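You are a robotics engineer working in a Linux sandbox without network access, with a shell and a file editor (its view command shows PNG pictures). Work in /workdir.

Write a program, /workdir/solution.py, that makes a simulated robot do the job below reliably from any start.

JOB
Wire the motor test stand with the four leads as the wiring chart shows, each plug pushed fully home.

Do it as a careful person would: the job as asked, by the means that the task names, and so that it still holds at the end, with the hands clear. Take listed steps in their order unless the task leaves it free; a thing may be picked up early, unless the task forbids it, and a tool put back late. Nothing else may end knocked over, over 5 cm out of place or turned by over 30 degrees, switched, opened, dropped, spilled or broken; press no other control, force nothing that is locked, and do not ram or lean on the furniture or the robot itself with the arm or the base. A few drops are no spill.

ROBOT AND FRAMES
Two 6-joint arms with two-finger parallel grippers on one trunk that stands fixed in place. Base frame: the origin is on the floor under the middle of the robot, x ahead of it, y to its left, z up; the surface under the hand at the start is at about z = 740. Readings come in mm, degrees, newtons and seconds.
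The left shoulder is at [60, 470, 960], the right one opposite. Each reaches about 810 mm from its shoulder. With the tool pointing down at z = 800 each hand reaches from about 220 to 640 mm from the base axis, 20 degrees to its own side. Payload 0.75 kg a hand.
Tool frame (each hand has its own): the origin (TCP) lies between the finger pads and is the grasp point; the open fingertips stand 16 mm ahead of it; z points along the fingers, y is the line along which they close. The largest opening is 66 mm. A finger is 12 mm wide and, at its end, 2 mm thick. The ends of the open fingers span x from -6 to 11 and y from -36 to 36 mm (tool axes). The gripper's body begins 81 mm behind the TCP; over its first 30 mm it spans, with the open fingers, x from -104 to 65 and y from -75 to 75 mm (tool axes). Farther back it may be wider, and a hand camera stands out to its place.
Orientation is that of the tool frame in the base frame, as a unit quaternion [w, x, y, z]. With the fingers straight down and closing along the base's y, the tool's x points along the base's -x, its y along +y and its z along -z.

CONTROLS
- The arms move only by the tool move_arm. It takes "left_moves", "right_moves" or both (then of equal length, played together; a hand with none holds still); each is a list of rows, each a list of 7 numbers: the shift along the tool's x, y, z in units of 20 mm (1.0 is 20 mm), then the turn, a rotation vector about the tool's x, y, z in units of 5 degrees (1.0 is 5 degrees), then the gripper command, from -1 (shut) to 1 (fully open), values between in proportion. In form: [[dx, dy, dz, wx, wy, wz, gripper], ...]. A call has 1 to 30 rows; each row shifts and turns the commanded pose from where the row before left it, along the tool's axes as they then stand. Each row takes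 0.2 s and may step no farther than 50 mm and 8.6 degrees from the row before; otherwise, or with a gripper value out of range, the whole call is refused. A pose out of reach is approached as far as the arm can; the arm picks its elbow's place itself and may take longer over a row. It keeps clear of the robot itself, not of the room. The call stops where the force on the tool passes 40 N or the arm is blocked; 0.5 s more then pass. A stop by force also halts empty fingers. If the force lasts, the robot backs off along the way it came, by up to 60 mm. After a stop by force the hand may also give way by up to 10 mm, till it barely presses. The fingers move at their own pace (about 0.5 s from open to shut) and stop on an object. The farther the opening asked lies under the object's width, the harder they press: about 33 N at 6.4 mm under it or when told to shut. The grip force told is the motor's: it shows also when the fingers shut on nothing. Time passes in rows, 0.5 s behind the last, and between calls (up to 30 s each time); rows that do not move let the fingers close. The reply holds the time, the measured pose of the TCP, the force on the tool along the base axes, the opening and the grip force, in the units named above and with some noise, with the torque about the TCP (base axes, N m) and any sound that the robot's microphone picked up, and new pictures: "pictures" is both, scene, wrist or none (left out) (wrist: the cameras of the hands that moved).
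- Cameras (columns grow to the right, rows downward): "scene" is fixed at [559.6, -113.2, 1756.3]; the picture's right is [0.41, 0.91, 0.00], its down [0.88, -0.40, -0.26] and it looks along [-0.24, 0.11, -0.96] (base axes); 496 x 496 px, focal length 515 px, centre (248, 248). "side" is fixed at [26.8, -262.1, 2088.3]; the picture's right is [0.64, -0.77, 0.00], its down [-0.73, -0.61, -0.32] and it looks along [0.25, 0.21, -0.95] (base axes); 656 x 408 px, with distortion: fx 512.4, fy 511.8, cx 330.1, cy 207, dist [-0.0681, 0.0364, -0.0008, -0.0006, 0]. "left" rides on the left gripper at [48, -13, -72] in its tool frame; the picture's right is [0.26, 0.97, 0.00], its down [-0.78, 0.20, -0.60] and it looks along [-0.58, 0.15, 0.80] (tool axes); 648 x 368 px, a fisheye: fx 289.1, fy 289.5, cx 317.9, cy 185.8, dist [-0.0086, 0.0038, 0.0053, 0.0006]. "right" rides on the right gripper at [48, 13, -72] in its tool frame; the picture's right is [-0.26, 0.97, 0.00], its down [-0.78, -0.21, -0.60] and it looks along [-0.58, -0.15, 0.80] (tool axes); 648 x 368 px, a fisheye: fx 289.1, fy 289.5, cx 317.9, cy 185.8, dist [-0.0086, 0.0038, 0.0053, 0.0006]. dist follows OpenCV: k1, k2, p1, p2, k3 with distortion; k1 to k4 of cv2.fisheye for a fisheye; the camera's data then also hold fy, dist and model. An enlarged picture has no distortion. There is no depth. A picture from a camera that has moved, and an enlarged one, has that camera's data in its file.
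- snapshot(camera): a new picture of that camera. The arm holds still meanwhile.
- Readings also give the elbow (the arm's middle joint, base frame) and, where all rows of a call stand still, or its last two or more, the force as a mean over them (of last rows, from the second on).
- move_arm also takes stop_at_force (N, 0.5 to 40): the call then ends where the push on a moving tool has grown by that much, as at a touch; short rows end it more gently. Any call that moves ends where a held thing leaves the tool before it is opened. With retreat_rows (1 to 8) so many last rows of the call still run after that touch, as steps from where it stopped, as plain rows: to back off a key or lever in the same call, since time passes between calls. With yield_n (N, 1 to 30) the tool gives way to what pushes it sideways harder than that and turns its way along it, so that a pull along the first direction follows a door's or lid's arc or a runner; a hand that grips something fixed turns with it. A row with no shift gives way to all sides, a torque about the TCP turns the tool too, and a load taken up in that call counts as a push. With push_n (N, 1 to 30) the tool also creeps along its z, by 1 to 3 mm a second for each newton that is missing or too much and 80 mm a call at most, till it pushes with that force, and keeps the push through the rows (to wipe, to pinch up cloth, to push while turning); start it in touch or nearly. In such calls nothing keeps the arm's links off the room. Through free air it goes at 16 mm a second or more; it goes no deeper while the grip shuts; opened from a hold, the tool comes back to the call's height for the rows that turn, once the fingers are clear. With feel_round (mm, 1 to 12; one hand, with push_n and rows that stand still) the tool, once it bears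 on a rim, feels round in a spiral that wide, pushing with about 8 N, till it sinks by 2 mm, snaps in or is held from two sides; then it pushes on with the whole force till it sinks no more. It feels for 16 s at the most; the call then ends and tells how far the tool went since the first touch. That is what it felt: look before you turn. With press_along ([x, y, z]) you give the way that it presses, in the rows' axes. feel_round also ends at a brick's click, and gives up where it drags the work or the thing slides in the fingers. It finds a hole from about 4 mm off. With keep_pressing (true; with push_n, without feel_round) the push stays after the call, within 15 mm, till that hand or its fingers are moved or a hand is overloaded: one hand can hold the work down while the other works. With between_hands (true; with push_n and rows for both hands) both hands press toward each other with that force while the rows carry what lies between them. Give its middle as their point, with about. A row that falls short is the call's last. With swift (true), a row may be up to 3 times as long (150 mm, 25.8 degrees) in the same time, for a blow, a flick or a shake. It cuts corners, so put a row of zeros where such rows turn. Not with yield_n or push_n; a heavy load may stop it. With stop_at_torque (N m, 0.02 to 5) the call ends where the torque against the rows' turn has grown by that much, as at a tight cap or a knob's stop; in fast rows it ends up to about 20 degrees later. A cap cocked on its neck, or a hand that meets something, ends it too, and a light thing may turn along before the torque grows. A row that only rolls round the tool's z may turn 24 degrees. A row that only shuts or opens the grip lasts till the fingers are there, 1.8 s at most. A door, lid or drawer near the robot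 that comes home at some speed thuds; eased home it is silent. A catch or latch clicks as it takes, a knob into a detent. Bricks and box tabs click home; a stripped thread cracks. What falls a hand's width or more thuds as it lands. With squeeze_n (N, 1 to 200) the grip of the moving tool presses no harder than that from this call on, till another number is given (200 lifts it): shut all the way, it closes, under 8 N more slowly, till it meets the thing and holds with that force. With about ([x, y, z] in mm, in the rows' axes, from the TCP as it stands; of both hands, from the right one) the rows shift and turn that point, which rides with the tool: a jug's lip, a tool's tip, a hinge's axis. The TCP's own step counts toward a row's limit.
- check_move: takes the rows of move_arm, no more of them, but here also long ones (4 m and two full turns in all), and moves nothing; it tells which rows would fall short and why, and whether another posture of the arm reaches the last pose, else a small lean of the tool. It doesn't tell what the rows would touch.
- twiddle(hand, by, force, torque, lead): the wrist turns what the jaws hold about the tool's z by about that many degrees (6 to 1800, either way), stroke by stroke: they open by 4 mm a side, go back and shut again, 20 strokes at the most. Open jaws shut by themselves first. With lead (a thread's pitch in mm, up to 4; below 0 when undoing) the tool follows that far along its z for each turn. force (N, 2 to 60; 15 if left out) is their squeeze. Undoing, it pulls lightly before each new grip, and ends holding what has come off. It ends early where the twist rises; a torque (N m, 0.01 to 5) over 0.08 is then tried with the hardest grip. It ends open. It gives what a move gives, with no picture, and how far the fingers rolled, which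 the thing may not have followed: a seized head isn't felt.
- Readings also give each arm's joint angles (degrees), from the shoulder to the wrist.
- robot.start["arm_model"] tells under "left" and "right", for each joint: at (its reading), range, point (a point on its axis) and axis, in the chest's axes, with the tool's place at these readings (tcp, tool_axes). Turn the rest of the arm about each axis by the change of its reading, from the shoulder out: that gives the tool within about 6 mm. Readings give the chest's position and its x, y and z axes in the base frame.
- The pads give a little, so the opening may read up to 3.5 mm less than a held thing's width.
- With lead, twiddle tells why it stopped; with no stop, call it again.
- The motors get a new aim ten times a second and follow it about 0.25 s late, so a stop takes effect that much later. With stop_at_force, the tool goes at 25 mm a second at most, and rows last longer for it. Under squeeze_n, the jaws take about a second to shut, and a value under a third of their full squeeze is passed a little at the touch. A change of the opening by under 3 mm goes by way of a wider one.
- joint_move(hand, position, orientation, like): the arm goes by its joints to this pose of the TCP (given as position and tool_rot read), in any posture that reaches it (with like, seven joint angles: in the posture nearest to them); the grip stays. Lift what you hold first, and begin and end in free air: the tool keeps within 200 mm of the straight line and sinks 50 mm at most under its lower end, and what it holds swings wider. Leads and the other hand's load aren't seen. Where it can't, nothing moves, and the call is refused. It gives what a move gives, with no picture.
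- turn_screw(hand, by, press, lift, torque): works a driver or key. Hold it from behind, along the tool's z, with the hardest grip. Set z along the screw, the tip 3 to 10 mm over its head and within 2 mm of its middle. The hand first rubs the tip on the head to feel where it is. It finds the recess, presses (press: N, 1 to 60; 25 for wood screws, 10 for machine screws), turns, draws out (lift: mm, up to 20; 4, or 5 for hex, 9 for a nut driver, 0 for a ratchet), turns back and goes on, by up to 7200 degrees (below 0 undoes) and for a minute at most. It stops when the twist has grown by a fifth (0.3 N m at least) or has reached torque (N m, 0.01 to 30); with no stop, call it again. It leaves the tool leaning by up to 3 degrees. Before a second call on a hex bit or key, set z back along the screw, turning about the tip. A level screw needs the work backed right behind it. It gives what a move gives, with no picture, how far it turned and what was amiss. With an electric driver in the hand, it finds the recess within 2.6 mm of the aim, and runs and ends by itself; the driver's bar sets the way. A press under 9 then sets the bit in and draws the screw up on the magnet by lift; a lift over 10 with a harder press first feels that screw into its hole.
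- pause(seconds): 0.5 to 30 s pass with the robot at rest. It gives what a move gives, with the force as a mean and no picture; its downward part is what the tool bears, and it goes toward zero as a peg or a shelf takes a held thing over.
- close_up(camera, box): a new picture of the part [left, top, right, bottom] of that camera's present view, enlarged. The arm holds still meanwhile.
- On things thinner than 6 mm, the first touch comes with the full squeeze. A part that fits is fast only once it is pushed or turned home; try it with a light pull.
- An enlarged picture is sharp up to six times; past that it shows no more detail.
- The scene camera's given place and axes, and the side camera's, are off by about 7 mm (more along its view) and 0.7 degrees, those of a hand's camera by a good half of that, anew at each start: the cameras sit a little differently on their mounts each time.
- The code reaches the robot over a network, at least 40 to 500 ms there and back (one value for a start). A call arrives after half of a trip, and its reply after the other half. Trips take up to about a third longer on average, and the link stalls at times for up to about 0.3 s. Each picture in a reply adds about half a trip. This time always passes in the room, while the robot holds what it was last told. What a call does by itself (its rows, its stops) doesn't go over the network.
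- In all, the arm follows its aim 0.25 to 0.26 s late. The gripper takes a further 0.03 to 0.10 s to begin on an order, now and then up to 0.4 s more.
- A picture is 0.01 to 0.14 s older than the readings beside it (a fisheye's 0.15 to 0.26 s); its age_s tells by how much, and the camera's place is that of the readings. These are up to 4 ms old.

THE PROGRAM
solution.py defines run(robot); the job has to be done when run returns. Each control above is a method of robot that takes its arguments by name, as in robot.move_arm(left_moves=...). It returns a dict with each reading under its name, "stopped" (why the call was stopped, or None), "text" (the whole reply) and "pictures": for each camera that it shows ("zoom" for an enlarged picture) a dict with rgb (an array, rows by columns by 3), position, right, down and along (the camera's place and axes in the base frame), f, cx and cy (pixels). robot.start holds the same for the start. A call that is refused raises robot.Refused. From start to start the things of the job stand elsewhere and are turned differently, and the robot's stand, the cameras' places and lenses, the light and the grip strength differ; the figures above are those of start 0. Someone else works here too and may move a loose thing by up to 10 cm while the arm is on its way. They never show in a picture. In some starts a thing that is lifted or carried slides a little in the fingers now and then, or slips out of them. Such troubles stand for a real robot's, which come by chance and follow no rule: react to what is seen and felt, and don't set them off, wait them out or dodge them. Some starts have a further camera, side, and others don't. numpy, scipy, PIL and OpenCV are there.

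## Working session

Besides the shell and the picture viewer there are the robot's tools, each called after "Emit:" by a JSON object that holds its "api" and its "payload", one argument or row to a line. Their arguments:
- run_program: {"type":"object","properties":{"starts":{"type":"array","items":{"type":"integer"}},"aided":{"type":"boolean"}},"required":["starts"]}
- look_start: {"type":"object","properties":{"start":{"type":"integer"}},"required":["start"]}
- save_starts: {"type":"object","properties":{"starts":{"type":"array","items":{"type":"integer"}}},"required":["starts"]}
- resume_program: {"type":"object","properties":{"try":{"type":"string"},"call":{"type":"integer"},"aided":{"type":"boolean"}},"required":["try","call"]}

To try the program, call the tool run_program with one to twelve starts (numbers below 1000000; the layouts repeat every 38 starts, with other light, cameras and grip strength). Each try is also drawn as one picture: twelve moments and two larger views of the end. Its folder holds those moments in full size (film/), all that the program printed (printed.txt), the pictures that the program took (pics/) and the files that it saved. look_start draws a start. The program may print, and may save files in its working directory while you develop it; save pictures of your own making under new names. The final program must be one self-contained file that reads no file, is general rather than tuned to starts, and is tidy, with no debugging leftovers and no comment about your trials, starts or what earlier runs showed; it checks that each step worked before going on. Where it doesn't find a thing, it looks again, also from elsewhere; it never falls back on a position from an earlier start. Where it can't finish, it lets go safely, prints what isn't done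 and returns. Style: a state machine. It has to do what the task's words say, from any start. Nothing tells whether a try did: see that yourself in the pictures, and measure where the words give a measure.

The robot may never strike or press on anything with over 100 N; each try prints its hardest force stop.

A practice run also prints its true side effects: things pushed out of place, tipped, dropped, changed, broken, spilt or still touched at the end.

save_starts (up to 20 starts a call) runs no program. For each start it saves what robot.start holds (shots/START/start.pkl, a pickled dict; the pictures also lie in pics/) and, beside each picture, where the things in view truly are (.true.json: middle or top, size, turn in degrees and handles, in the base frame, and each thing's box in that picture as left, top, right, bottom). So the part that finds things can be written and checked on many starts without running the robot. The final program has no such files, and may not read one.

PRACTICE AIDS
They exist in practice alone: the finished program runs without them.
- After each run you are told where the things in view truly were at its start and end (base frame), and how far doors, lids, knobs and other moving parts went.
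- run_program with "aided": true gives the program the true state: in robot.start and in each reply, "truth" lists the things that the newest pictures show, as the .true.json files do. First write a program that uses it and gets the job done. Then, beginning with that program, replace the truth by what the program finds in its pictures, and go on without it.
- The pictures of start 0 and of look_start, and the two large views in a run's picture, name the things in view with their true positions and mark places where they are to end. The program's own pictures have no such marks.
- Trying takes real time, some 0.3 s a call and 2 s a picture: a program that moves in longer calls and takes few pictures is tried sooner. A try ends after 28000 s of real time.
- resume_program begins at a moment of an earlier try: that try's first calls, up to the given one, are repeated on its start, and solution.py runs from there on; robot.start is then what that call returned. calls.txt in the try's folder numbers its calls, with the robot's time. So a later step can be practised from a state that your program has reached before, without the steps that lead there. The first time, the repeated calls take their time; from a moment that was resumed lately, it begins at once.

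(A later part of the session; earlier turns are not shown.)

```bash
cd /workdir && cat parts/p1_geometry.py parts/p2_models.py parts/p4_find.py
```

```text
"""Wires the motor test stand: four leads, eight plugs, each pushed fully home.

The arms' readings are only roughly true, so all fine work is guided by the hand cameras: edge
models of the fingers, plugs and devices are fitted to enlarged pictures. Lengths are in mm and
angles in degrees; a pose is a 4 x 4 matrix.
"""
import contextlib
import itertools
from dataclasses import dataclass, field
from functools import cached_property, lru_cache, partial

import cv2
import numpy as np
from scipy.optimize import least_squares
from scipy.spatial import ConvexHull, KDTree
from scipy.spatial.transform import Rotation

# ---------------------------------------------------------------------------- geometry

X, Y, Z = np.eye(3)
inv = np.linalg.inv
norm = np.linalg.norm


def pose(shift=(0, 0, 0), turn=(0, 0, 0)):
    """The pose with this origin and this rotation vector."""
    result = np.eye(4)
    result[:3, :3] = cv2.Rodrigues(np.radians(np.array(turn, float)))[0]
    result[:3, 3] = shift
    return result


def turn_of(frame):
    return Rotation.from_matrix(frame[:3, :3]).as_rotvec(degrees=True)


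def heading(frame):
    """The direction of a pose's x axis, seen from above."""
    return np.degrees(np.arctan2(frame[1, 0], frame[0, 0]))


def place(frame, points):
    return np.asarray(points, float) @ frame[:3, :3].T + frame[:3, 3]


def moved(frame, shift):
    """The pose, shifted along the base's axes."""
    return pose(shift) @ frame


def unit(vectors):
    return vectors / np.maximum(norm(vectors, axis=-1, keepdims=True), 1e-9)


def wrapped(angle):
    return (angle + 180) % 360 - 180


def corners(*spans):
    return np.array(list(itertools.product(*spans)), float)


class Solid:
    """A convex body, with its faces' planes and its edges."""

    def __init__(self, points):
        self.points = np.array(points, float)
        hull = ConvexHull(self.points)
        self.planes = np.unique(hull.equations.round(5), axis=0)
        edges = [(np.intersect1d(hull.simplices[i], hull.simplices[j]), (i, j))
                 for i, others in enumerate(hull.neighbors) for j in others
                 if i < j and hull.equations[i, :3] @ hull.equations[j, :3] < 0.9995]
        self.edges = self.points[np.array([ends for ends, _ in edges])]
        self.edge_faces = hull.equations[np.array([faces for _, faces in edges]), :3]

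    def hides(self, eye, points, margin=0.0):
        """Which points lie behind the body, grown by the margin, as seen from the eye."""
        start = self.planes[:, :3] @ eye + self.planes[:, 3] - margin
        rate = (points - eye) @ self.planes[:, :3].T
        crossing = -start / np.where(np.abs(rate) < 1e-9, 1e-9, rate)
        enters = np.where(rate < 0, crossing, 0).max(axis=1)
        leaves = np.where(rate >= 0, crossing, 1).min(axis=1)
        return np.maximum(enters, 0) < np.minimum(leaves, 1)

    def seen_edges(self, eye):
        """The edges on the outline (the body lies on the side of edge x sight line), and the creases."""
        sight = self.edges[:, 0] - eye
        facing = (np.einsum("efk,ek->ef", self.edge_faces, sight) < 0).sum(axis=1)
        outline = self.edges[facing == 1].copy()
        side = np.cross(outline[:, 1] - outline[:, 0], outline[:, 0] - eye)
        wrong = np.einsum("ek,ek->e", side, self.points.mean(axis=0) - outline[:, 0]) < 0
        outline[wrong] = outline[wrong, ::-1]
        return outline, self.edges[facing == 2]


def octagon(width, height, chamfer):
    y, z = width / 2, height / 2
    quarter = [(y, z - chamfer), (y - chamfer, z)]
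    return np.array([(a * p, b * q) for a, b in corners((-1, 1), (-1, 1)) for p, q in quarter])


def outline_of(size, sides=24):
    """A circle (one number: its diameter) or a rectangle (two numbers), counterclockwise."""
    if len(size) == 2:
        return np.array([(1, 1), (-1, 1), (-1, -1), (1, -1)]) * np.array(size) / 2
    angles = np.arange(sides) * 2 * np.pi / sides
    return np.c_[np.cos(angles), np.sin(angles)] * size[0] / 2


def loft(*sections):
    """The convex body through these (x, cross-section) pairs."""
    return Solid(np.concatenate([np.c_[np.full(len(shape), x), shape] for x, shape in sections]))


def loop(points):
    """The edges of a closed polygon."""
    return np.stack([points, np.roll(points, -1, axis=0)], axis=1)

# ---------------------------------------------------------------------------- what the things look like

BRIGHT, DARK, EITHER, RIM, CREASE = range(5)
"""Kinds of edge: brighter or darker inside, of unknown contrast, and a plug's outline or crease."""

TABLE = 740.0
FINGERTIP = 16.0
FULL_OPENING = 66.0


def finger_section(side, back):
    """A finger's corners this far behind its tip: far inner, near inner, near outer, far outer."""
    far, near, inner, outer = -5 - 0.36 * back, 5 + 0.189 * back, 0.099 * back - 0.11, 0.453 * back + 1.56
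    return np.array([(x, side * y, FINGERTIP - back) for x, y in ((far, inner), (near, inner), (near, outer), (far, outer))])


FINGERS = {side: Solid(np.r_[finger_section(side, 0), finger_section(side, 70)]) for side in (-1, 1)}


@lru_cache(maxsize=64)
def hand_points(opening):
    """Points on the outside of a hand: its fingers, their rail, the camera and the housing."""
    fingers = [(max(x, -29), side * (opening / 2 + min(abs(y), 25)), z)
               for side in (-1, 1) for back in range(0, 89, 8) for x, y, z in finger_section(side, back)[2:]]
    rail = corners((-20, 20), np.linspace(-76, 76, 9), (-72, -100))
    return np.r_[fingers, rail, corners((40, 70), (-30, 30), (-62, -100)), corners((-110, -65), (-27, 27), (-92, -135))]


def finger_edges(picture, frame, reach):
    """The outline of both fingers' ends, as the hand's camera sees it."""
    edges = []
    for side in (-1, 1):
        tip, root = (finger_section(side, back) + side * Y * picture.opening / 2 for back in (0, 35))
        path = np.array([root[0], tip[0], tip[1], tip[2], root[2]])[::-side]
        edges.append(loop(path)[:-1])
    return [(np.concatenate(edges), DARK, [])]


class PlugShape:
    """A plug. Its origin is the middle of the body's shoulder, and x points along the metal tip.

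    Pushed home, its origin lies home_depth behind the device's face.
    """

    BODY, BOOT = 34.0, 12.0

    def __init__(self, width, height, tip, tip_length, boot, home_depth):
        self.width, self.height, self.tip_size, self.tip_length = width, height, np.array(tip, float), tip_length
        self.home_depth = home_depth
        end, middle = octagon(width - 5, height - 5, 1.7), octagon(width, height, 2.5)
        self.body = loft((0, end), (-2.5, middle), (2.5 - self.BODY, middle), (-self.BODY, end))
        self.tip = loft((0, outline_of(tip)), (tip_length, outline_of(tip)))
        self.boot = loft((-self.BODY, outline_of(boot[:1])), (-self.BODY - self.BOOT, outline_of(boot[1:])))
        self.cable = loft((-self.BODY - self.BOOT, outline_of([7])), (-self.BODY - self.BOOT - 25, outline_of([12])))

    def screens(self, frame, margin):
        return [(solid, frame, margin) for solid in (self.body, self.tip, self.boot, self.cable)]

    def edges(self, picture, frame, reach, screens=()):
        eye, screens = place(inv(frame), picture.eye), [*screens, *picture.fingers(0.7)]
        outline, creases = self.body.seen_edges(eye)
        before_body = [(self.boot, frame, 0.4), (self.tip, frame, 0.2), (self.cable, frame, 0), *screens]
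        groups = [(outline, RIM, before_body)]
        if reach < 17:
            groups.append((self.tip.seen_edges(eye)[0], EITHER, [(self.body, frame, 0.3), *screens]))
            groups.append((self.boot.seen_edges(eye)[0], DARK, [(self.body, frame, -0.3), (self.cable, frame, 0), *screens]))
        if reach < 10:
            groups.append((creases, CREASE, before_body))
        return groups


PLUGS = {
    "orange": PlugShape(21, 21, [12], 11, [11, 7.5], 0.4),
    "yellow": PlugShape(16, 16, [7], 11, [9.5, 5.7], 0.35),
    "green": PlugShape(23, 14, [14, 5], 10, [10, 6.5], 0.6),
    "grey": PlugShape(21, 17, [12, 8], 10.5, [9.7, 6], 0.65),
}


class DeviceShape:
    """A device. Its origin is the middle of its face at the sockets' height, and x points inward."""

    SOCKET_HEIGHT, TOP = 36.0, 30.4

    def __init__(self, width, name_width, sockets, paint, front_labels):
        self.width, self.sockets, self.paint = width, sockets, np.array(paint)
        self.painted = corners([20.5], np.linspace(6 - width / 2, width / 2 - 6, 20), [self.TOP])
        self.boxes = [np.array([(front, -width / 2, -self.SOCKET_HEIGHT), (120, width / 2, top)]) for front, top in ((0, self.TOP), (48, 88))]
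        self.solid = Solid(corners(*self.boxes[0].T))
        half = width / 2 - 4
        self.foot = np.array([[(0, -half, -33), (0, half, -33)]])
        self.groups = [(self.on_face(PLUGS[colour].tip_size + 0.95, y, 0), DARK) for colour, y in sockets.items()]
        self.groups += [(np.concatenate([self.on_face([46, 10], y, 21.1) for y in sockets.values()]), front_labels)]
        labels = [self.on_top([10.1, 46], 11.25, y) for y in sockets.values()] + [self.on_top([15.1, name_width], 32.3, 0)]
        self.groups += [(np.concatenate(labels), BRIGHT)]
        self.groups += [(np.array([[(x, -half, z), (x, half, z)] for x, z in ((0, 27.25), (2.9, self.TOP))]), EITHER)]

    @staticmethod
    def on_face(size, y, z):
        shape = outline_of(size, 16)[::-1] + (y, z)
        return loop(np.c_[np.zeros(len(shape)), shape])

    def on_top(self, size, x, y):
        return loop(np.c_[outline_of(size) + (x, y), np.full(4, self.TOP)])

    def edges(self, picture, frame, reach, screens=()):
        screens = [*screens, *picture.fingers(1.0)]
        groups = self.groups + [(self.foot, DARK)] * (reach > 10)
        return [(edges, kind, screens) for edges, kind in groups]


DEVICES = {
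    "servo drive": DeviceShape(254, 120, {"orange": -90, "yellow": -30, "green": 30, "grey": 90}, (0.32, 0.33, 0.39), BRIGHT),
    "motor block": DeviceShape(200, 120, {"green": -60, "yellow": 0, "orange": 60}, (0.8, 0.84, 0.94), EITHER),
    "jog box": DeviceShape(90, 76, {"grey": 0}, (1.0, 0.88, 0.33), EITHER),
}
# ---------------------------------------------------------------------------- finding things

MIDDLE = -PlugShape.BODY / 2 * X
SOCKET_LEVEL = TABLE + DeviceShape.SOCKET_HEIGHT


def fit_device(picture, name, expected, radius, screens=()):
    """Fits a device that lies within the radius of the expected pose."""
    model, spread = partial(DEVICES[name].edges, screens=screens), [20 + radius / 5] * 3 + [4] * 3
    starts = match_outline(picture, model, expected, radius * picture.scale_at(expected[:3, 3])) if radius else []
    return max((fit_edges(picture, model, start, expected, picture.tool, spread, [16, 9, 6, 4]) for start in starts or [expected]), key=Fit.gain)


def has_paint(picture, name, frame):
    """Whether the colour on top, judged against the table's, is this device's rather than another's."""
    points = place(frame, DEVICES[name].painted)
    points = points[picture.shows(points) & ~picture.hidden(points, picture.fingers(3))]
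    if len(points) < 5:
        return False
    seen = (np.median(picture.values(picture.rgb, points), axis=0) + 1) / picture.white
    return name == min(DEVICES, key=lambda each: norm(np.log(seen / DEVICES[each].paint)))


def fit_plug(picture, colour, start, spread=(20, 20, 20, 7, 7, 15)):
    """Fits a plug that lies within a few millimetres of this pose."""
    reach = int(np.clip(4.5 * picture.scale_at(start[:3, 3]), 10, 40))
    reaches = [reach] + [each for each in (25, 16, 9, 5) if each < reach]
    return fit_edges(picture, PLUGS[colour].edges, start, start, start @ pose(MIDDLE), spread, reaches, picture.masks[colour])


def likeness(picture, colour, frame):
    """How much the picture shows a plug in this pose (up to 1): a coloured body, a black boot, a cable."""
    shape, mask, scale = PLUGS[colour], picture.masks[colour], picture.scale_at(frame[:3, 3])
    outline = shape.body.seen_edges(place(inv(frame), picture.eye))[0]
    marks = marks_of(picture, frame, [(outline, RIM, [(shape.boot, frame, 0.4), (shape.tip, frame, 0.2), *picture.fingers(3)])], 2 * scale)
    if len(marks.points) < 10:
        return 0.0
    rim = sample(mask, marks.pixels[:, None] + np.array([-3.5, -1.5, 1.5, 4])[:, None] * scale * marks.inward[:, None]).mean(axis=0)
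    boot = picture.values(picture.masks["black"], place(frame, corners((-38, -41, -44), (-1, 1), [1]))).mean()
    cable = picture.values(mask, place(frame, corners((-50, -54), (-3, 0, 3), [-1]))).reshape(2, 3).max(axis=1).mean()
    return float(rim @ (-1, -1, 1, 1) / 2 * (0.6 + 0.25 * boot + 0.15 * cable) * min(1, len(marks.points) / 36))


@dataclass(eq=False)
class Plug:
    """A plug as a picture shows it."""
    colour: str
    fit: Fit
    picture: Picture
    close: bool = False

    @cached_property
    def likeness(self):
        return likeness(self.picture, self.colour, self.fit.frame)

    def quality(self):
        return self.likeness + 0.5 * self.fit.share() - max(0, TABLE - 2 - self.middle[2]) / 40

    @property
    def middle(self):
        return place(self.fit.frame, MIDDLE)

    @property
    def on_side(self):
        return bool(self.fit.frame[2, 1] > self.fit.frame[2, 2])

    @property
    def size(self):
        """Its width and its height, as it lies."""
        return (PLUGS[self.colour].width, PLUGS[self.colour].height)[::-1 if self.on_side else 1]

    @cached_property
    def frame(self):
        """Its pose with z up; level, unless it is seen from close by to lie aslant."""
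        frame = self.fit.frame @ pose(turn=-90 * self.on_side * X)
        if self.close and frame[2, 2] < np.cos(np.radians(5)):
            return frame
        return pose(self.middle, heading(frame) * Z) @ pose(-MIDDLE)


def thick_spots(picture, colour, screens):
    """The points on the table where a patch of a lead's colour has about the size of a plug."""
    _, _, sizes, centres = cv2.connectedComponentsWithStats(picture.thick_masks[colour])
    points = picture.at_height(centres[1:], TABLE + PLUGS[colour].height / 2)
    return [point for point, area, hidden in zip(points, sizes[1:, -1], picture.hidden(points, screens))
            if not hidden and 130 < area / picture.scale_at(point) ** 2 < 2200]


def plug_at(picture, colour, point):
    """The plug whose body shows at this point, whichever way it points."""
    rating, sight = partial(likeness, picture, colour), unit(point - picture.eye)
    starts = sorted((pose(point, yaw * Z) @ pose(-MIDDLE) for yaw in range(0, 360, 15)), key=rating)[-3:]
    starts = [max((moved(frame @ pose(along * X), farther * sight) for along in (-6, -3, 0, 3, 6) for farther in (-30, -15, 0, 8)), key=rating)
              for frame in starts]
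    return max((Plug(colour, fit_plug(picture, colour, start), picture) for start in starts), key=Plug.quality)


def plug_near(picture, colour, expected, radius, screens):
    """The plug that a close picture shows within the radius of the expected pose, or None."""
    shape, middle = PLUGS[colour], place(expected, MIDDLE)
    found = [Plug(colour, fit_plug(picture, colour, expected), picture)]
    if found[0].quality() < 1.2:
        found += [plug_at(picture, colour, point) for point in thick_spots(picture, colour, screens) if norm((point - middle)[:2]) < radius]
    best = max(found, key=Plug.quality)
    if shape.width > shape.height:
        rolled = best.fit.frame @ pose(turn=(-90 if best.on_side else 90) * X)
        best = max(best, Plug(colour, fit_plug(picture, colour, rolled), picture), key=lambda each: each.fit.share() - 0.08 * each.on_side)
    best.close = True
    show(picture, best.fit, f"{colour} {best.likeness:.2f}{' on side' * int(best.on_side)}")  # dev
    return best if best.likeness > 0.35 and best.fit.share() > 0.3 else None


def fit_held(picture, colour, held):
    """Fits the plug between the fingers, where it may have slid or tipped."""
    frame, spread = picture.tool @ held, (10, 3, 10, 4, 15, 4)
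    fit = fit_plug(picture, colour, frame, spread)
    if fit.share() > 0.65:
        return fit
    starts = [frame @ pose(MIDDLE + (along, 0, up), pitch * Y) @ pose(-MIDDLE) for along in (-5, 0, 5) for up in (-4, 2) for pitch in (-20, 0, 20)]
    return max(fit, *(fit_plug(picture, colour, start, spread) for start in starts), key=Fit.gain)
```

```bash
cd /workdir && cat parts/p5_arm.py
```

```text
# ---------------------------------------------------------------------------- arms

DOWN = pose(turn=180 * Y)


def reading_pose(reply, side):
    w, x, y, z = reply[f"{side}_tool_rot"]
    return pose(reply[f"{side}_position"], Rotation.from_quat([x, y, z, w]).as_rotvec(degrees=True))


def camera_pose(data):
    axes = np.array([data["right"], data["down"], data["along"]]).T
    return pose(data["position"], Rotation.from_matrix(axes).as_rotvec(degrees=True))


def tool_pose(position, yaw=0.0, tilt=0.0):
    """A hand that points down, leaning its fingers by tilt toward the direction yaw."""
    return pose(position, yaw * Z) @ pose(turn=-tilt * Y) @ DOWN


def view_pose(centre, distance, yaw, tilt):
    """A hand whose camera sees this point just clear of the fingertips."""
    return tool_pose(centre, yaw, tilt) @ pose([0.22 * distance - 48, 0, 72 - distance])


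def between(start, end, step, turn_step):
    """The poses along the straight way from start to end, without the first."""
    shift, turn = end[:3, 3] - start[:3, 3], turn_of(inv(start) @ end)
    count = int(max(1, np.ceil(norm(shift) / step), np.ceil(norm(turn) / turn_step)))
    return [moved(start @ pose(turn=turn * k / count), shift * k / count) for k in range(1, count + 1)]


class Chain:
    """An arm's six joints, and the way from their angles to the tool's pose and back."""

    USED = [0, 1, 3, 4, 5, 6]

    def __init__(self, start, side):
        model, chest = start["arm_model"][side], np.array(start["chest position"])
        self.home, self.limits = np.array(model["at"])[self.USED], np.array(model["range"])[self.USED]
        self.points, self.axes = np.array(model["point"])[self.USED] + chest, unit(np.array(model["axis"])[self.USED])
        self.tool = pose(model["tcp"] + chest, Rotation.from_matrix(np.array(model["tool_axes"]).T).as_rotvec(degrees=True))
        self.shoulder, elbow, _, wrist = self.points[1:5]
        self.wrist, self.length = place(inv(self.tool), wrist), norm(elbow - self.shoulder) + norm(wrist - elbow)

    def forward(self, joints):
        """The tool's pose, and how it changes with each joint."""
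        turns = Rotation.from_rotvec(self.axes * (joints - self.home)[:, None], degrees=True).as_matrix()
        frame, axes, points = np.eye(4), np.empty((6, 3)), np.empty((6, 3))
        for k, (turn, point) in enumerate(zip(turns, self.points)):
            axes[k], points[k] = frame[:3, :3] @ self.axes[k], frame[:3, :3] @ point + frame[:3, 3]
            frame[:3, :3] = frame[:3, :3] @ turn
            frame[:3, 3] = points[k] - frame[:3, :3] @ point
        frame = frame @ self.tool
        return frame, np.r_[np.radians(np.cross(axes, frame[:3, 3] - points)).T, axes.T]

    def solve(self, target, joints):
        """The joint angles near these that give the pose, or None."""
        for _ in range(25):
            frame, rates = self.forward(joints)
            error = np.r_[target[:3, 3] - frame[:3, 3], turn_of(target @ inv(frame))]
            if np.abs(error).max() < 0.01:
                return joints
            step = np.linalg.solve(rates.T @ rates + 1e-3 * np.eye(6), rates.T @ error)
            joints = joints + step * min(1, 20 / np.abs(step).max())
        return None

    def spare_reach(self, target):
        """How much farther the wrist could go from the shoulder."""
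        return self.length - norm(place(target, self.wrist) - self.shoulder)

    def bearing(self, point):
        x, y, _ = point - self.shoulder
        return np.degrees(np.arctan2(y, x))

    def posture(self, target):
        """Joint angles for this pose, with the elbow up and well within all limits, or None."""
        if self.spare_reach(target) < 6:
            return None
        swing = self.bearing(place(target, self.wrist)) - self.bearing(self.points[4])
        twist = heading(target) - heading(self.tool) - swing
        joints = self.solve(target, self.home + np.array([swing, 0, 0, 0, 0, wrapped(twist)]) * self.axes[:, 2].round())
        if joints is None:
            return None
        joints = wrapped(joints)
        return joints if np.all(np.abs(joints - self.limits.mean(axis=1)) < np.ptp(self.limits, axis=1) / 2 - 8) else None

    def drawn_in(self, target):
        """The pose, brought toward the shoulder as far as needed to be in easy reach."""
        inward = unit((self.shoulder - place(target, self.wrist)) * (1, 1, 0))
        for _ in range(3):
            target = moved(target, inward * max(0, 10 - self.spare_reach(target)))
        return target

    def dead_band(self, joints):
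        """How far friction lets each joint trail its command; it grows as the arm reaches out."""
        lever = np.degrees(abs(self.forward(joints)[1][2, 1]))
        return np.array([0.0005 * lever, 0.00135 * lever, 0.33, 0.03, 0.03, 0.1])


class Hand:
    """One arm with its gripper and camera. Its joints and poses are the readings, corrected by the offsets."""

    STIFFNESS = np.radians([70, 265, 220, 35, 60, 10])
    """Newton metres for each degree that a joint's command leads it."""

    def __init__(self, robot, side):
        self.robot, self.side, self.sign = robot, side, 1 if side == "left" else -1
        self.chain, self.lens = Chain(robot.start, side), robot.start["pictures"][side]
        self.mount = self.given_mount = inv(reading_pose(robot.start, side)) @ camera_pose(self.lens)
        self.offsets, self.friction_lead, self.grip, self.white = np.zeros(6), np.zeros(6), 1.0, np.full(3, 170.0)
        self.read(robot.start)
        self.command, self.command_known = self.joints, True

    def correct(self, offsets):
        self.command, self.offsets = self.command + offsets - self.offsets, offsets
        self.read(self.reply)

    def read(self, reply):
        self.reply, self.opening = reply, reply[f"{self.side}_gripper_width"]
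        self.force = np.array(reply[f"{self.side}_contact_force"])
        self.locate(reading_pose(reply, self.side))

    def locate(self, tool_as_read):
        angles = np.array(self.reply[f"{self.side}_joint angles"])[Chain.USED]
        solved = self.chain.solve(tool_as_read, angles)
        self.joints = (angles if solved is None else solved) + self.offsets
        self.tool = self.chain.forward(self.joints)[0]

    def as_read(self, joints):
        """The tool's pose at these joint angles, as the robot reckons it."""
        return self.chain.forward(joints - self.offsets)[0]

    def send(self, commands):
        """Steps the command through these joint angles. False if the move was stopped or fell short."""
        poses = [self.as_read(joints) for joints in (self.command, *commands)]
        poses = poses[:1] + [each for start, end in zip(poses, poses[1:]) for each in between(start, end, 48, 8.3)]
        steps = [inv(start) @ end for start, end in zip(poses, poses[1:])]
        rows = [[*(step[:3, 3] / 20).tolist(), *(turn_of(step) / 5).tolist(), self.grip] for step in steps]
        for first in range(0, len(rows), 30):
            self.read(self.robot.move_arm(**{f"{self.side}_moves": rows[first:first + 30]}))
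            note(self, len(rows))  # dev
            if self.reply["stopped"] or "out of reach" in self.reply["text"]:
                self.forget_command()
                return False
        self.command = commands[-1]
        return True

    def forget_command(self):
        self.command, self.command_known, self.friction_lead = self.joints, False, np.zeros(6)

    def restate_command(self):
        """Rows are steps from the last command; after a move that ended early, this makes it known again."""
        tool, like = self.as_read(self.command), np.insert(self.command - self.offsets, 2, 0)
        orientation = np.roll(Rotation.from_matrix(tool[:3, :3]).as_quat(), 1)
        with contextlib.suppress(self.robot.Refused):
            self.read(self.robot.joint_move(hand=self.side, position=tool[:3, 3].tolist(), orientation=orientation.tolist(), like=like.tolist()))
            self.command_known = not self.reply["stopped"]
            note(self, "restated")  # dev

    def follow(self, path):
        """Takes the arm through these joint angles, leading each joint by its sag and its dead band."""
        joints, sag, commands = self.joints, self.command - self.joints - self.friction_lead, []
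        for goal in path:
            change = goal - joints
            self.friction_lead = np.where(np.abs(change) > 0.03, self.chain.dead_band(goal) * np.sign(change), self.friction_lead)
            rates = self.chain.forward(joints + change / 2)[1]
            count = max(norm(rates[:3] @ change) / 40, norm(rates[3:] @ change) / 7, np.abs(change).max() / 8)
            commands += list(np.linspace(joints, goal, int(count) + 2)[1:] + self.friction_lead + sag)
            joints = goal
        self.wanted = self.chain.forward(joints)[0]  # dev
        return bool(commands) and self.send(commands)

    def move(self, *targets):
        """Goes through these poses in straight lines."""
        waypoints = [each for start, end in zip((self.tool, *targets), targets) for each in between(start, end, 24, 6)]
        return self.follow([joints for joints in map(self.chain.posture, waypoints) if joints is not None])

    def ease(self, target):
        """Goes slowly to a pose nearby, and lets the arm settle there."""
        return self.move(*between(self.tool, target, 5, 2), target, target)

    def swing(self, target):
        """Goes by the joints to a pose in free air, or as near to it as the arm reaches."""
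        if not self.command_known:
            self.restate_command()
        joints = self.chain.posture(self.chain.drawn_in(target))
        return joints is not None and self.follow([joints])

    def lead_toward(self, direction):
        """By how much each joint's command has to lead it for the tool to go this way in free air."""
        sag = self.command - self.joints - self.friction_lead
        change = np.linalg.lstsq(self.chain.forward(self.joints)[1], np.r_[direction, 0, 0, 0], rcond=None)[0]
        self.friction_lead = self.chain.dead_band(self.joints) * np.clip(change / 0.02, -1, 1)
        return sag + self.friction_lead

    def press(self, target, lead, force, point):
        """Aims at a pose nearby, and presses with this force at this point.

        The joints differ in stiffness, so each one's command leads by what its share of the force
        needs, on top of the lead that it had in free air.
        """
        joints, rates = self.chain.solve(target, self.joints), self.chain.forward(self.joints)[1]
        if joints is None:
            return False
        torques = (np.degrees(rates[:3].T @ force) + rates[3:].T @ np.cross(point - self.tool[:3, 3], force)) / 1000
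        self.wanted = target  # dev
        command = joints + lead + torques / self.STIFFNESS
        return self.send([(self.command + command) / 2, command, command, command])

    def wipe(self, shift):
        """Sets the fingertips lightly on the table just below them, and draws them along it."""
        back = self.tool[:3, :3].T
        for step in (0 * shift, shift / 15):
            rows = [[*(back @ step / 20).tolist(), 0, 0, 0, self.grip]] * 15
            self.read(self.robot.move_arm(**{f"{self.side}_moves": rows}, push_n=3, press_along=(back @ -Z).tolist()))
            note(self, "wipe")  # dev
        self.forget_command()

    def set_opening(self, opening):
        """Sets the opening that the fingers take during the next move."""
        self.grip = float(2 * opening / FULL_OPENING - 1)

    def open_to(self, opening):
        self.set_opening(opening)
        return self.send([self.command])

    def look(self, centre, radius):
        """An enlarged picture of what lies within the radius of this point."""
        rim = place(inv(self.tool @ self.mount), centre) + np.c_[outline_of([2 * radius], 12), np.zeros(12)]
        angle = np.arctan2(norm(rim[:, :2], axis=1), rim[:, 2])
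        pixels = unit(rim[:, :2]) * angle[:, None] * self.lens["f"] + (self.lens["cx"], self.lens["cy"])
        size = np.array(self.lens["rgb"].shape[1::-1])
        box = [*np.clip(pixels.min(axis=0), 0, size - 40), *np.clip(pixels.max(axis=0), 40, size)]
        reply = self.robot.close_up(camera=self.side, box=[int(each) for each in box])
        data = reply["pictures"]["zoom"]
        "heard" in reply["text"] and log("NOTE in close_up", reply["text"][-80:].replace("\n", " "))  # dev
        self.locate(camera_pose(data) @ inv(self.given_mount))
        picture = Picture(data, self.tool, self.mount, self.opening, self.white)
        keep(self, data, picture)  # dev
        return picture

    def find_fingers(self):
        """Finds where the camera truly sits on the hand, from the outline of the open fingers."""
        picture = self.look(place(self.tool, 5 * Z), 55)
        fits = [fit_edges(picture, finger_edges, start, picture.tool, picture.camera, [5, 5, 5, 0.4, 0.4, 0.4], [16, 9, 5, 4])
                for start in match_outline(picture, finger_edges, picture.tool, 110)]
        fit = max(fits, key=Fit.share, default=None)
        show(picture, fit, "fingers")  # dev
        if fit is None or fit.share() < 0.6:
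            return False
        self.mount = inv(fit.frame) @ picture.camera
        return True
```

```bash
cd /workdir && cat parts/p6_plan.py parts/dev.py wd.py seg.py summ2.py ov.py e8.py
```

```text
# ---------------------------------------------------------------------------- planning

ROBOT_PLATE = np.array([(-300, -700, TABLE), (170, 700, 835)])
PLUG_IN_SOCKET = np.array([(-48, -11, -11), (0, 11, 11)])
BOOT_STATION = -42
OPEN_TABLE = 270
"""From this x on, the robot's plate doesn't hinder a grip."""


def gap_to(box, points):
    """How near any of the points comes to a box (its two corners); below 0 inside it."""
    beyond = np.maximum(box[0] - points, points - box[1])
    return (norm(np.maximum(beyond, 0), axis=1) + np.minimum(beyond.max(axis=1), 0)).min()


@dataclass(eq=False)
class Socket:
    """A socket, with what has been tried to get its plug in: the grips that failed, the places it has lain."""
    device: str
    colour: str
    frame: np.ndarray
    home: bool = False
    tries: int = 0
    failed: list = field(default_factory=list)
    places: list = field(default_factory=list)

    @property
    def on_device(self):
        return pose(DEVICES[self.device].sockets[self.colour] * Y)


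class Stand:
    """The devices' poses and their sockets."""

    def __init__(self, devices):
        self.devices = devices
        self.sockets = [Socket(name, colour, frame @ pose(y * Y)) for name, frame in devices.items() for colour, y in DEVICES[name].sockets.items()]
        self.obstacles = [(np.eye(4), ROBOT_PLATE)] + [(inv(frame), box) for name, frame in devices.items() for box in DEVICES[name].boxes]
        self.front = min(frame[0, 3] for frame in devices.values())

    def pair(self, colour):
        """A lead's two sockets, from right to left."""
        return sorted((socket for socket in self.sockets if socket.colour == colour), key=lambda socket: socket.frame[1, 3])

    def holder(self, plug):
        """The socket that this plug sticks in, or None."""
        for socket in self.pair(plug.colour):
            local = inv(socket.frame) @ plug.frame
            if np.all(np.abs(local[:3, 3] + 4 * X) < (13, 9, 12)) and local[0, 0] > 0.95:
                return socket
        return None

    def screens(self):
        devices = [(DEVICES[name].solid, frame, 4) for name, frame in self.devices.items()]
        return devices + [(PLUGS[socket.colour].body, socket.frame, 5) for socket in self.sockets if socket.home]

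    def clearance(self, tool, opening):
        """The gap between a hand in this pose and the devices, the plugs in them or the robot's plate."""
        points = place(tool, hand_points(opening))
        plugs = [(inv(socket.frame), PLUG_IN_SOCKET) for socket in self.sockets if socket.home and abs(socket.frame[1, 3] - tool[1, 3]) < 100]
        return min(gap_to(box, place(back, points)) for back, box in self.obstacles + plugs)


class Surroundings:
    """The other leads beside a plug, on top of it and hanging over it, in the plug's own axes."""

    def __init__(self, plug, stand):
        picture, (width, height), screens = plug.picture, plug.size, stand.screens()
        others = [colour for colour in PLUGS if colour != plug.colour]
        leads = np.max([picture.masks[colour] for colour in others], axis=0)
        bodies = np.max([picture.thick_masks[colour] for colour in others], axis=0)
        self.ground = corners(np.arange(-66, 10, 2), np.arange(-35, 36, 2), [4 - height / 2])
        points = place(plug.frame, self.ground)
        seen = picture.shows(points) & ~picture.hidden(points, [*screens, *picture.fingers(2), *PLUGS[plug.colour].screens(plug.fit.frame, 1.5)[:3]])
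        self.leads, self.bodies = (seen & (picture.values(mask, points) > 0.6) for mask in (leads, bodies))
        self.top = corners(np.arange(-31, -2, 2), np.arange(4 - width / 2, width / 2 - 3, 2), [height / 2])
        self.covering = picture.values(leads, place(plug.frame, self.top)) > 0.6
        self.covered = bool(self.covering.mean() > 0.04)
        plugged = [picture.masks[colour] for colour in others if any(socket.home for socket in stand.pair(colour))]
        self.hanging = np.zeros(len(points), bool)
        for mask, up in itertools.product(plugged, (14, 22, 30)):
            self.hanging |= picture.shows(points + up * Z) & (picture.values(mask, points + up * Z) > 0.6)

    def hindrance(self, station, opening, raised):
        """How much other leads are in the way of fingers that come down at this station."""
        along, aside = self.ground[:, 0] - station, np.abs(self.ground[:, 1]) - opening / 2
        under_tips, beside = (np.abs(along + 1) < 9) & (aside < 4), (np.abs(along + 2) < 14) & (aside < 11)
        cable, hanging, body = (4 * (each & under_tips).sum() for each in (self.leads, self.hanging, self.bodies))
        cover = (self.covering & (np.abs(self.top[:, 0] - station) < 11)).mean()
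        return (min(cable / 100, 1) + (0 if raised else min(cable / 5, 6)) + min(hanging / 20, 12)
                + min(body / 5, 14) + (self.bodies & beside).sum() / 15 + min(100 * cover, 14) + 3 * self.covered)


@dataclass
class Grip:
    """A way to take a plug: to plug it in (direct), or else only to lay it down in a better place.

    The fingers close at the station along the plug, with their tips past its axis by depth. A rake
    is no grip: the shut fingers come down aside of the cable, to draw it away from the robot's plate.
    """
    plug: Plug
    socket: Socket
    hand: Hand
    tilt: float
    opening: float
    station: float = MIDDLE[0]
    depth: float = 4.0
    roll: float = 0.0
    yaw: float = 0.0
    direct: bool = True
    covered: bool = False
    hindrance: float = 0.0
    cost: float = 0.0
    aside: float = 0.0

    @property
    def rakes(self):
        return self.aside != 0

    def tool(self, frame, up=0.0):
        """The hand's pose at a plug in this pose, drawn back by up."""
        return frame @ pose((self.station, self.aside, 0), self.roll * X) @ tool_pose((up - self.depth) * Z, self.yaw, self.tilt) @ pose(-FINGERTIP * Z)

    def held(self):
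        """The plug's pose in the hand; the fingers roll the body square, but not the round boot."""
        return inv(self.tool(pose(turn=-self.roll * (self.station != BOOT_STATION) * X)))


def pose_cost(stand, hand, tool, opening, margin):
    """What it costs that a pose is near an obstacle or the end of the arm's reach, and its joint angles.

    The robot keeps a hand off its plate by its own reckoning, and as if the fingers were wide open.
    """
    spare = hand.chain.spare_reach(tool)
    gap = stand.clearance(tool, opening) if spare > 8 else 0
    joints = hand.chain.posture(tool) if gap > 2 else None
    off_plate = 0 if joints is None else gap_to(ROBOT_PLATE, place(hand.as_read(joints), hand_points(FULL_OPENING)))
    if off_plate < 4:
        return np.inf, None
    return 0.6 * max(0, margin - min(gap, off_plate - 2)) + 0.1 * max(0, 30 - spare), joints


def grip_cost(stand, grip, frame):
    """What it costs to take a plug in this pose with this grip and, if it is direct, to plug it in."""
    cost, joints = pose_cost(stand, grip.hand, grip.tool(frame), grip.opening, 12)
    if joints is None or pose_cost(stand, grip.hand, grip.tool(frame, 45), grip.opening, 0)[1] is None:
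        return np.inf
    cost *= 1 + len(grip.socket.failed)
    if not grip.direct:
        return cost
    more, later = pose_cost(stand, grip.hand, grip.socket.frame @ inv(grip.held()), grip.plug.size[0], 8)
    return np.inf if later is None or abs(later[5] - joints[5]) > 150 else cost + more


def fingertip_depth(size, station, opening, roll, tilt, height):
    """How far past a plug's axis the fingertips get when the lowest is this high, and how much they then grip."""
    sine, cosine = np.sin(np.radians(abs(roll))), np.cos(np.radians(roll))
    depth = (size[1] / 2 - height - (opening / 2 + 1.6) * sine) / cosine - 5 * np.sin(np.radians(abs(tilt)))
    return depth, depth - (0 if station == BOOT_STATION else size[0] / 2 * sine - (size[1] / 2 - 2.5) * cosine)


def grips_on_table(plug, socket, hands, around):
    """All grips worth thinking of, with what they cost before reach and clearance are looked at."""
    kinds = [(False, (-17, -26, -8, BOOT_STATION), (0, 20, -20, 35), (0, 180), (0, 10, 18, 26, 34))]
    if not plug.on_side and len(socket.failed) < 3:
        kinds.append((True, (-17, -22, -13, -26), (20, 15, 10, 27, 34), [0], (0, 7, 14, 21)))
    for direct, stations, tilts, yaws, rolls in kinds:
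        for station, slack, raised in itertools.product(stations, (14, 8), (False, True)):
            opening = slack + (9 if station == BOOT_STATION else plug.size[0])
            hindrance = around.hindrance(station, opening, raised)
            base = (0 if direct else 7) + hindrance + 0.6 * raised + 0.5 * (slack < 10) + 0.1 * abs(station + 17)
            base += sum(each.station == station and each.direct == direct for each in socket.failed) ** 2 * 0.4
            for tilt, yaw, roll in itertools.product(tilts, yaws, {side * roll for roll in rolls for side in (-1, 1)}):
                depth, bite = fingertip_depth(plug.size, station, opening, roll, tilt, 6.5 if raised else 2 if direct else 1)
                cost = base + 0.06 * abs(tilt - 20 * direct) + (0.15 if direct else 0.05) * abs(roll) + yaw / 180 + 0.4 * max(0, 6 - bite)
                if bite > 1.2:
                    for hand in hands:
                        yield Grip(plug, socket, hand, tilt, opening, station, min(depth, 8), roll, yaw, direct, around.covered, hindrance, cost)


def rakes_for(plug, socket, hands):
    """The ways to rake a plug that lies along the robot's plate into the open; after a miss, from farther along its cable."""
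    misses = sum(norm(each[:2] - plug.frame[:2, 3]) < 8 for each in socket.places)
    for hand, tilt, station, gap in itertools.product(hands, (-20, -28, -36), (-48, -70, -100, -130, -170), (13, 17, 22)):
        cost = 5 + 2 * misses + 0.03 * abs(tilt) + 0.025 * abs(station + 48 + 45 * misses) + max(0, 13 - station / 20 - gap) / 3
        if place(plug.frame, station * X)[0] < OPEN_TABLE - 30 and abs(plug.frame[0, 1]) > 0.6 and plug.frame[2, 2] > 0.99:
            yield Grip(plug, socket, hand, tilt, 8, station, plug.size[1] / 2 - 8, yaw=-heading(plug.frame), direct=False,
                       cost=cost, aside=-gap * np.sign(plug.frame[0, 1]))


def best_grip(stand, hands, plug, socket):
    """The cheapest grip that works, or None."""
    if stand.holder(plug):
        grips = [Grip(plug, socket, hand, tilt, plug.size[0] + 14, cost=0.06 * abs(tilt - 20)) for hand in hands for tilt in (15, 20, 27, 34)]
    else:
        grips = [*grips_on_table(plug, socket, hands, Surroundings(plug, stand)), *rakes_for(plug, socket, hands)]
    best, lowest = None, np.inf
    for grip in sorted(grips, key=lambda each: each.cost):
        if grip.cost >= lowest:
            break
        grip.cost += grip_cost(stand, grip, plug.frame)
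        if grip.cost < lowest:
            best, lowest = grip, grip.cost
    return best


def resting_place(stand, hands, grip, held, leads):
    """Where the hand can lay down the plug that it holds, so that it can then be taken and plugged in.

    A plug that lay on its side is put down past its tipping point, so that it comes to lie flat.
    """
    hand, now, socket = grip.hand, grip.hand.tool @ held, grip.socket
    other = next(each for each in stand.pair(socket.colour) if each is not socket)
    footprint = corners(np.arange(-50, 11, 6), np.arange(-24, 25, 6), [0])
    level, places = TABLE + grip.plug.size[1] / 2, []
    for x, y, turn in itertools.product(np.arange(290, stand.front - 90, 25), now[1, 3] + np.arange(-200, 201, 25), range(-90, 91, 30)):
        frame = pose([x, y, level], (heading(now) + turn) * Z)
        boots = [norm(place(each, -46 * X) - place(other.frame, -46 * X)) for each in (frame, now)]
        if abs(y) < 470 and not (other.home and boots[0] > boots[1] + 5):
            crowding = (leads.query(place(frame, footprint)[:, :2], distance_upper_bound=5)[0] < 5).mean()
            used = sum(max(0, 1 - norm(frame[:2, 3] - each[:2]) / 50) for each in socket.places)
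            places.append((20 * crowding + 3 * used + 0.012 * norm(frame[:2, 3] - now[:2, 3]) + 0.01 * (abs(turn) + abs(heading(frame))), frame))
    reachable = []
    for (_, frame), roll in itertools.product(sorted(places, key=lambda each: each[0]), (-50, 50) if grip.plug.on_side else [0]):
        rolled = frame @ pose(turn=roll * X)
        cost, joints = pose_cost(stand, hand, rolled @ inv(held), grip.plug.size[0] + 14, 20)
        if cost > 1 or abs(joints[5] - hand.joints[5]) > 150 or (rolled @ inv(held))[2, 2] > -0.55:
            continue
        if any(grip_cost(stand, Grip(grip.plug, socket, each, tilt, 36), frame) < 2.5 for each in hands for tilt in (20, 30)):
            return rolled
        reachable.append(rolled)
    return min(reachable, key=lambda frame: norm(frame[:2, 3] - socket.frame[:2, 3]) + abs(heading(frame)), default=None)
import pickle, time, os
np.set_printoptions(precision=2, suppress=True, linewidth=170)
LOG, MOVES, SHOWN = [], [], [0]
import builtins
_out=open('log.txt','w',buffering=1)
def log(*a): builtins.print(*a,file=_out)
def keep(hand, data, picture):
    picture.index = len(LOG)
    LOG.append(dict(jpg=cv2.imencode('.jpg', data['rgb'],[cv2.IMWRITE_JPEG_QUALITY,97,cv2.IMWRITE_JPEG_SAMPLING_FACTOR,cv2.IMWRITE_JPEG_SAMPLING_FACTOR_444])[1], f=data['f'], cx=data['cx'], cy=data['cy'], tool=picture.tool, mount=hand.mount, w=hand.opening, white=hand.white, side=hand.side, q=hand.joints, t=hand.reply['clock'], fits=[]))
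CAP=[900]
class Cap(BaseException): pass
def note(hand, n):
    r = hand.reply
    err = hand.tool[:3, 3] - hand.wanted[:3, 3] if hasattr(hand, 'wanted') else 0
    MOVES.append(dict(side=hand.side, q=hand.joints, F=hand.force, M=np.array(r[hand.side + '_torque']), t=r['clock'], text=r['text'], tag=getattr(hand,'tag',None)))
    extra = [l[:170] for l in r['text'].split('\n') if not l.startswith(('left_', 'right_', 'clock', 'chest', 'stop')) and 'joints allow' not in l]
    log(f"   {r['clock']:.1f} {hand.side[0]} at", hand.tool[:3, 3].round(1), n, 'err', np.round(err,1), 'F', hand.force, 'w', hand.opening, 'g', r[hand.side + '_grip_force'], 'STOP '+r['stopped'][:90] if r['stopped'] else '', extra or '')
    if r['clock'] > CAP[0]: raise Cap
def show(picture, fits, tag):
    fits = fits if isinstance(fits, list) else [fits]
    im = (255 * (picture.rgb[..., ::-1] / 255) ** .8).astype(np.uint8).copy()
    for fit in fits:
        if fit is None: continue
        LOG[picture.index]['fits'].append((tag, fit.frame, fit.share()))
        for p, c in zip(fit.marks.pixels, fit.confirmed):
            cv2.circle(im, (int(p[0] * 16), int(p[1] * 16)), 20, (0, 255, 0) if c > .5 else (0, 0, 255), -1, cv2.LINE_AA, 4)
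        if tag not in ('survey',): log(f'  [{picture.index}] {tag}: share {fit.share():.2f} n {len(fit.confirmed)} cost {fit.cost:.1f}', fit.frame[:3, 3].round(1), 'hd %.1f' % heading(fit.frame), turn_of(pose(turn=-heading(fit.frame) * Z) @ fit.frame)[:2].round(1))
    os.makedirs('o', exist_ok=True); cv2.imwrite(f'o/{picture.index:03d}_{tag.replace(" ", "_")}.jpg', im)
def log_plans(job, best):
    for (plug,socket),g in job.plans.items():
        log('  PLAN' if g is not None and g is best else '  plan', plug.colour, plug.middle.round(), '->', socket.device[:5], f't{socket.tries}f{len(socket.failed)}', 'none' if g is None else f'{g.hand.side} {"direct" if g.direct else "RAKE%d"%g.aside if g.rakes else "SHIFT"} st {g.station} op {g.opening} dep {g.depth:.1f} roll {g.roll} tilt {g.tilt} yaw {g.yaw} hind {g.hindrance:.1f} cost {g.cost:.1f} post {job.postponement(g):.1f} {"close" if plug.close else ""}')
def save():
    import resource; log('RSS', resource.getrusage(resource.RUSAGE_SELF).ru_maxrss//1024, 'cpu', time.process_time())
    pickle.dump((LOG, MOVES), open('log.pkl', 'wb'))
import sys,glob,re
for d in sorted(glob.glob('runs/'+sys.argv[1])):
    L=open(d+'/log.txt').read().split('\n'); plan=''
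    for i,l in enumerate(L):
        if l.startswith('  PLAN'): plan=re.sub(r' +',' ',l)[:70]
        if l=='STATE withdraw':
            j=max(k for k in range(i) if L[k] in('STATE push','STATE align'))
            print(d[5:],plan)
            k0=max(k for k in range(j) if L[k].startswith('REL'))
            for m in L[k0:i]:
                if m.startswith('REL'): print('    ',re.sub(r' +',' ',m)[:52].split('held')[0],end='')
                if m.startswith('PRESS'): print('\n     ',m,end='')
                if re.match(r'   \d+\.\d [lr] at',m): print(' F',re.sub(r' +',' ',re.search(r'F (\[.*?\])',m)[1]),end='')
            print()
import sys,re,glob
d=sorted(glob.glob(f'runs/{sys.argv[1]}'))[-1]; a,b=float(sys.argv[2]),float(sys.argv[3]); t=0
for l in open(d+'/log.txt'):
    m=re.match(r'   (\d+\.\d) [lr] at',l)
    if m: t=float(m[1])
    if a<=t<=b and not l.startswith('  plan') and l.strip(): print(re.sub(r' +',' ',l.rstrip()).replace('[ ','[')[:int(sys.argv[4]) if len(sys.argv)>4 else 170])
"""only the plugs whose handling was not the plain sequence"""
import sys,re,subprocess
out=subprocess.run(['python','summ.py',*sys.argv[1:]],capture_output=True,text=True).stdout
for l in out.split('\n'):
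    l=re.sub(r'\[\d+ \w+ -?0\.[0-3]\d\] ','',l)
    if re.search(r': grasp lift carry align push (\(snap\) )?release (NOTE.*)?(approach (survey approach )?|check finish report )$',l) or l.startswith('prepare find_devices survey approach'): continue
    l=re.sub(r'LAY at \[ ?(\d+)\S* +(-?\d+)\S* \S+ ?\] (-?\d+)\S*',r'LAY(\1,\2,\3)',l).replace('grasp lift carry align push','GLCAP').replace(' yaw 0','').replace(' roll 0','')
    l=re.sub(r'(survey ){3,}','survey* ',l)
    if l: print(l[:330])
import sys,glob,cv2
from mont import mont
run=sys.argv[1]; a=int(sys.argv[2]) if len(sys.argv)>2 else 0; b=int(sys.argv[3]) if len(sys.argv)>3 else 9999; size=int(sys.argv[4]) if len(sys.argv)>4 else 380
d=sorted(glob.glob(f'/workdir/runs/{run}'))[-1]
fs=[f for f in sorted(glob.glob(d+'/o/*.jpg')) if a<=int(f.split('/')[-1].split('_')[0])<=b and (len(sys.argv)<6 or sys.argv[5] in f)]
mont([cv2.resize(cv2.imread(f),(size,size),interpolation=cv2.INTER_AREA) for f in fs],min(len(fs),1600//size),'/workdir/v/a.png',[f.split('/')[-1][:-4] for f in fs]); print(d,len(fs))
CAP[0]=200
_post=Job.postponement
Job.postponement=lambda s,g: _post(s,g)-50*g.rakes
def grasp(s): raise Cap
Job.grasp=grasp
```

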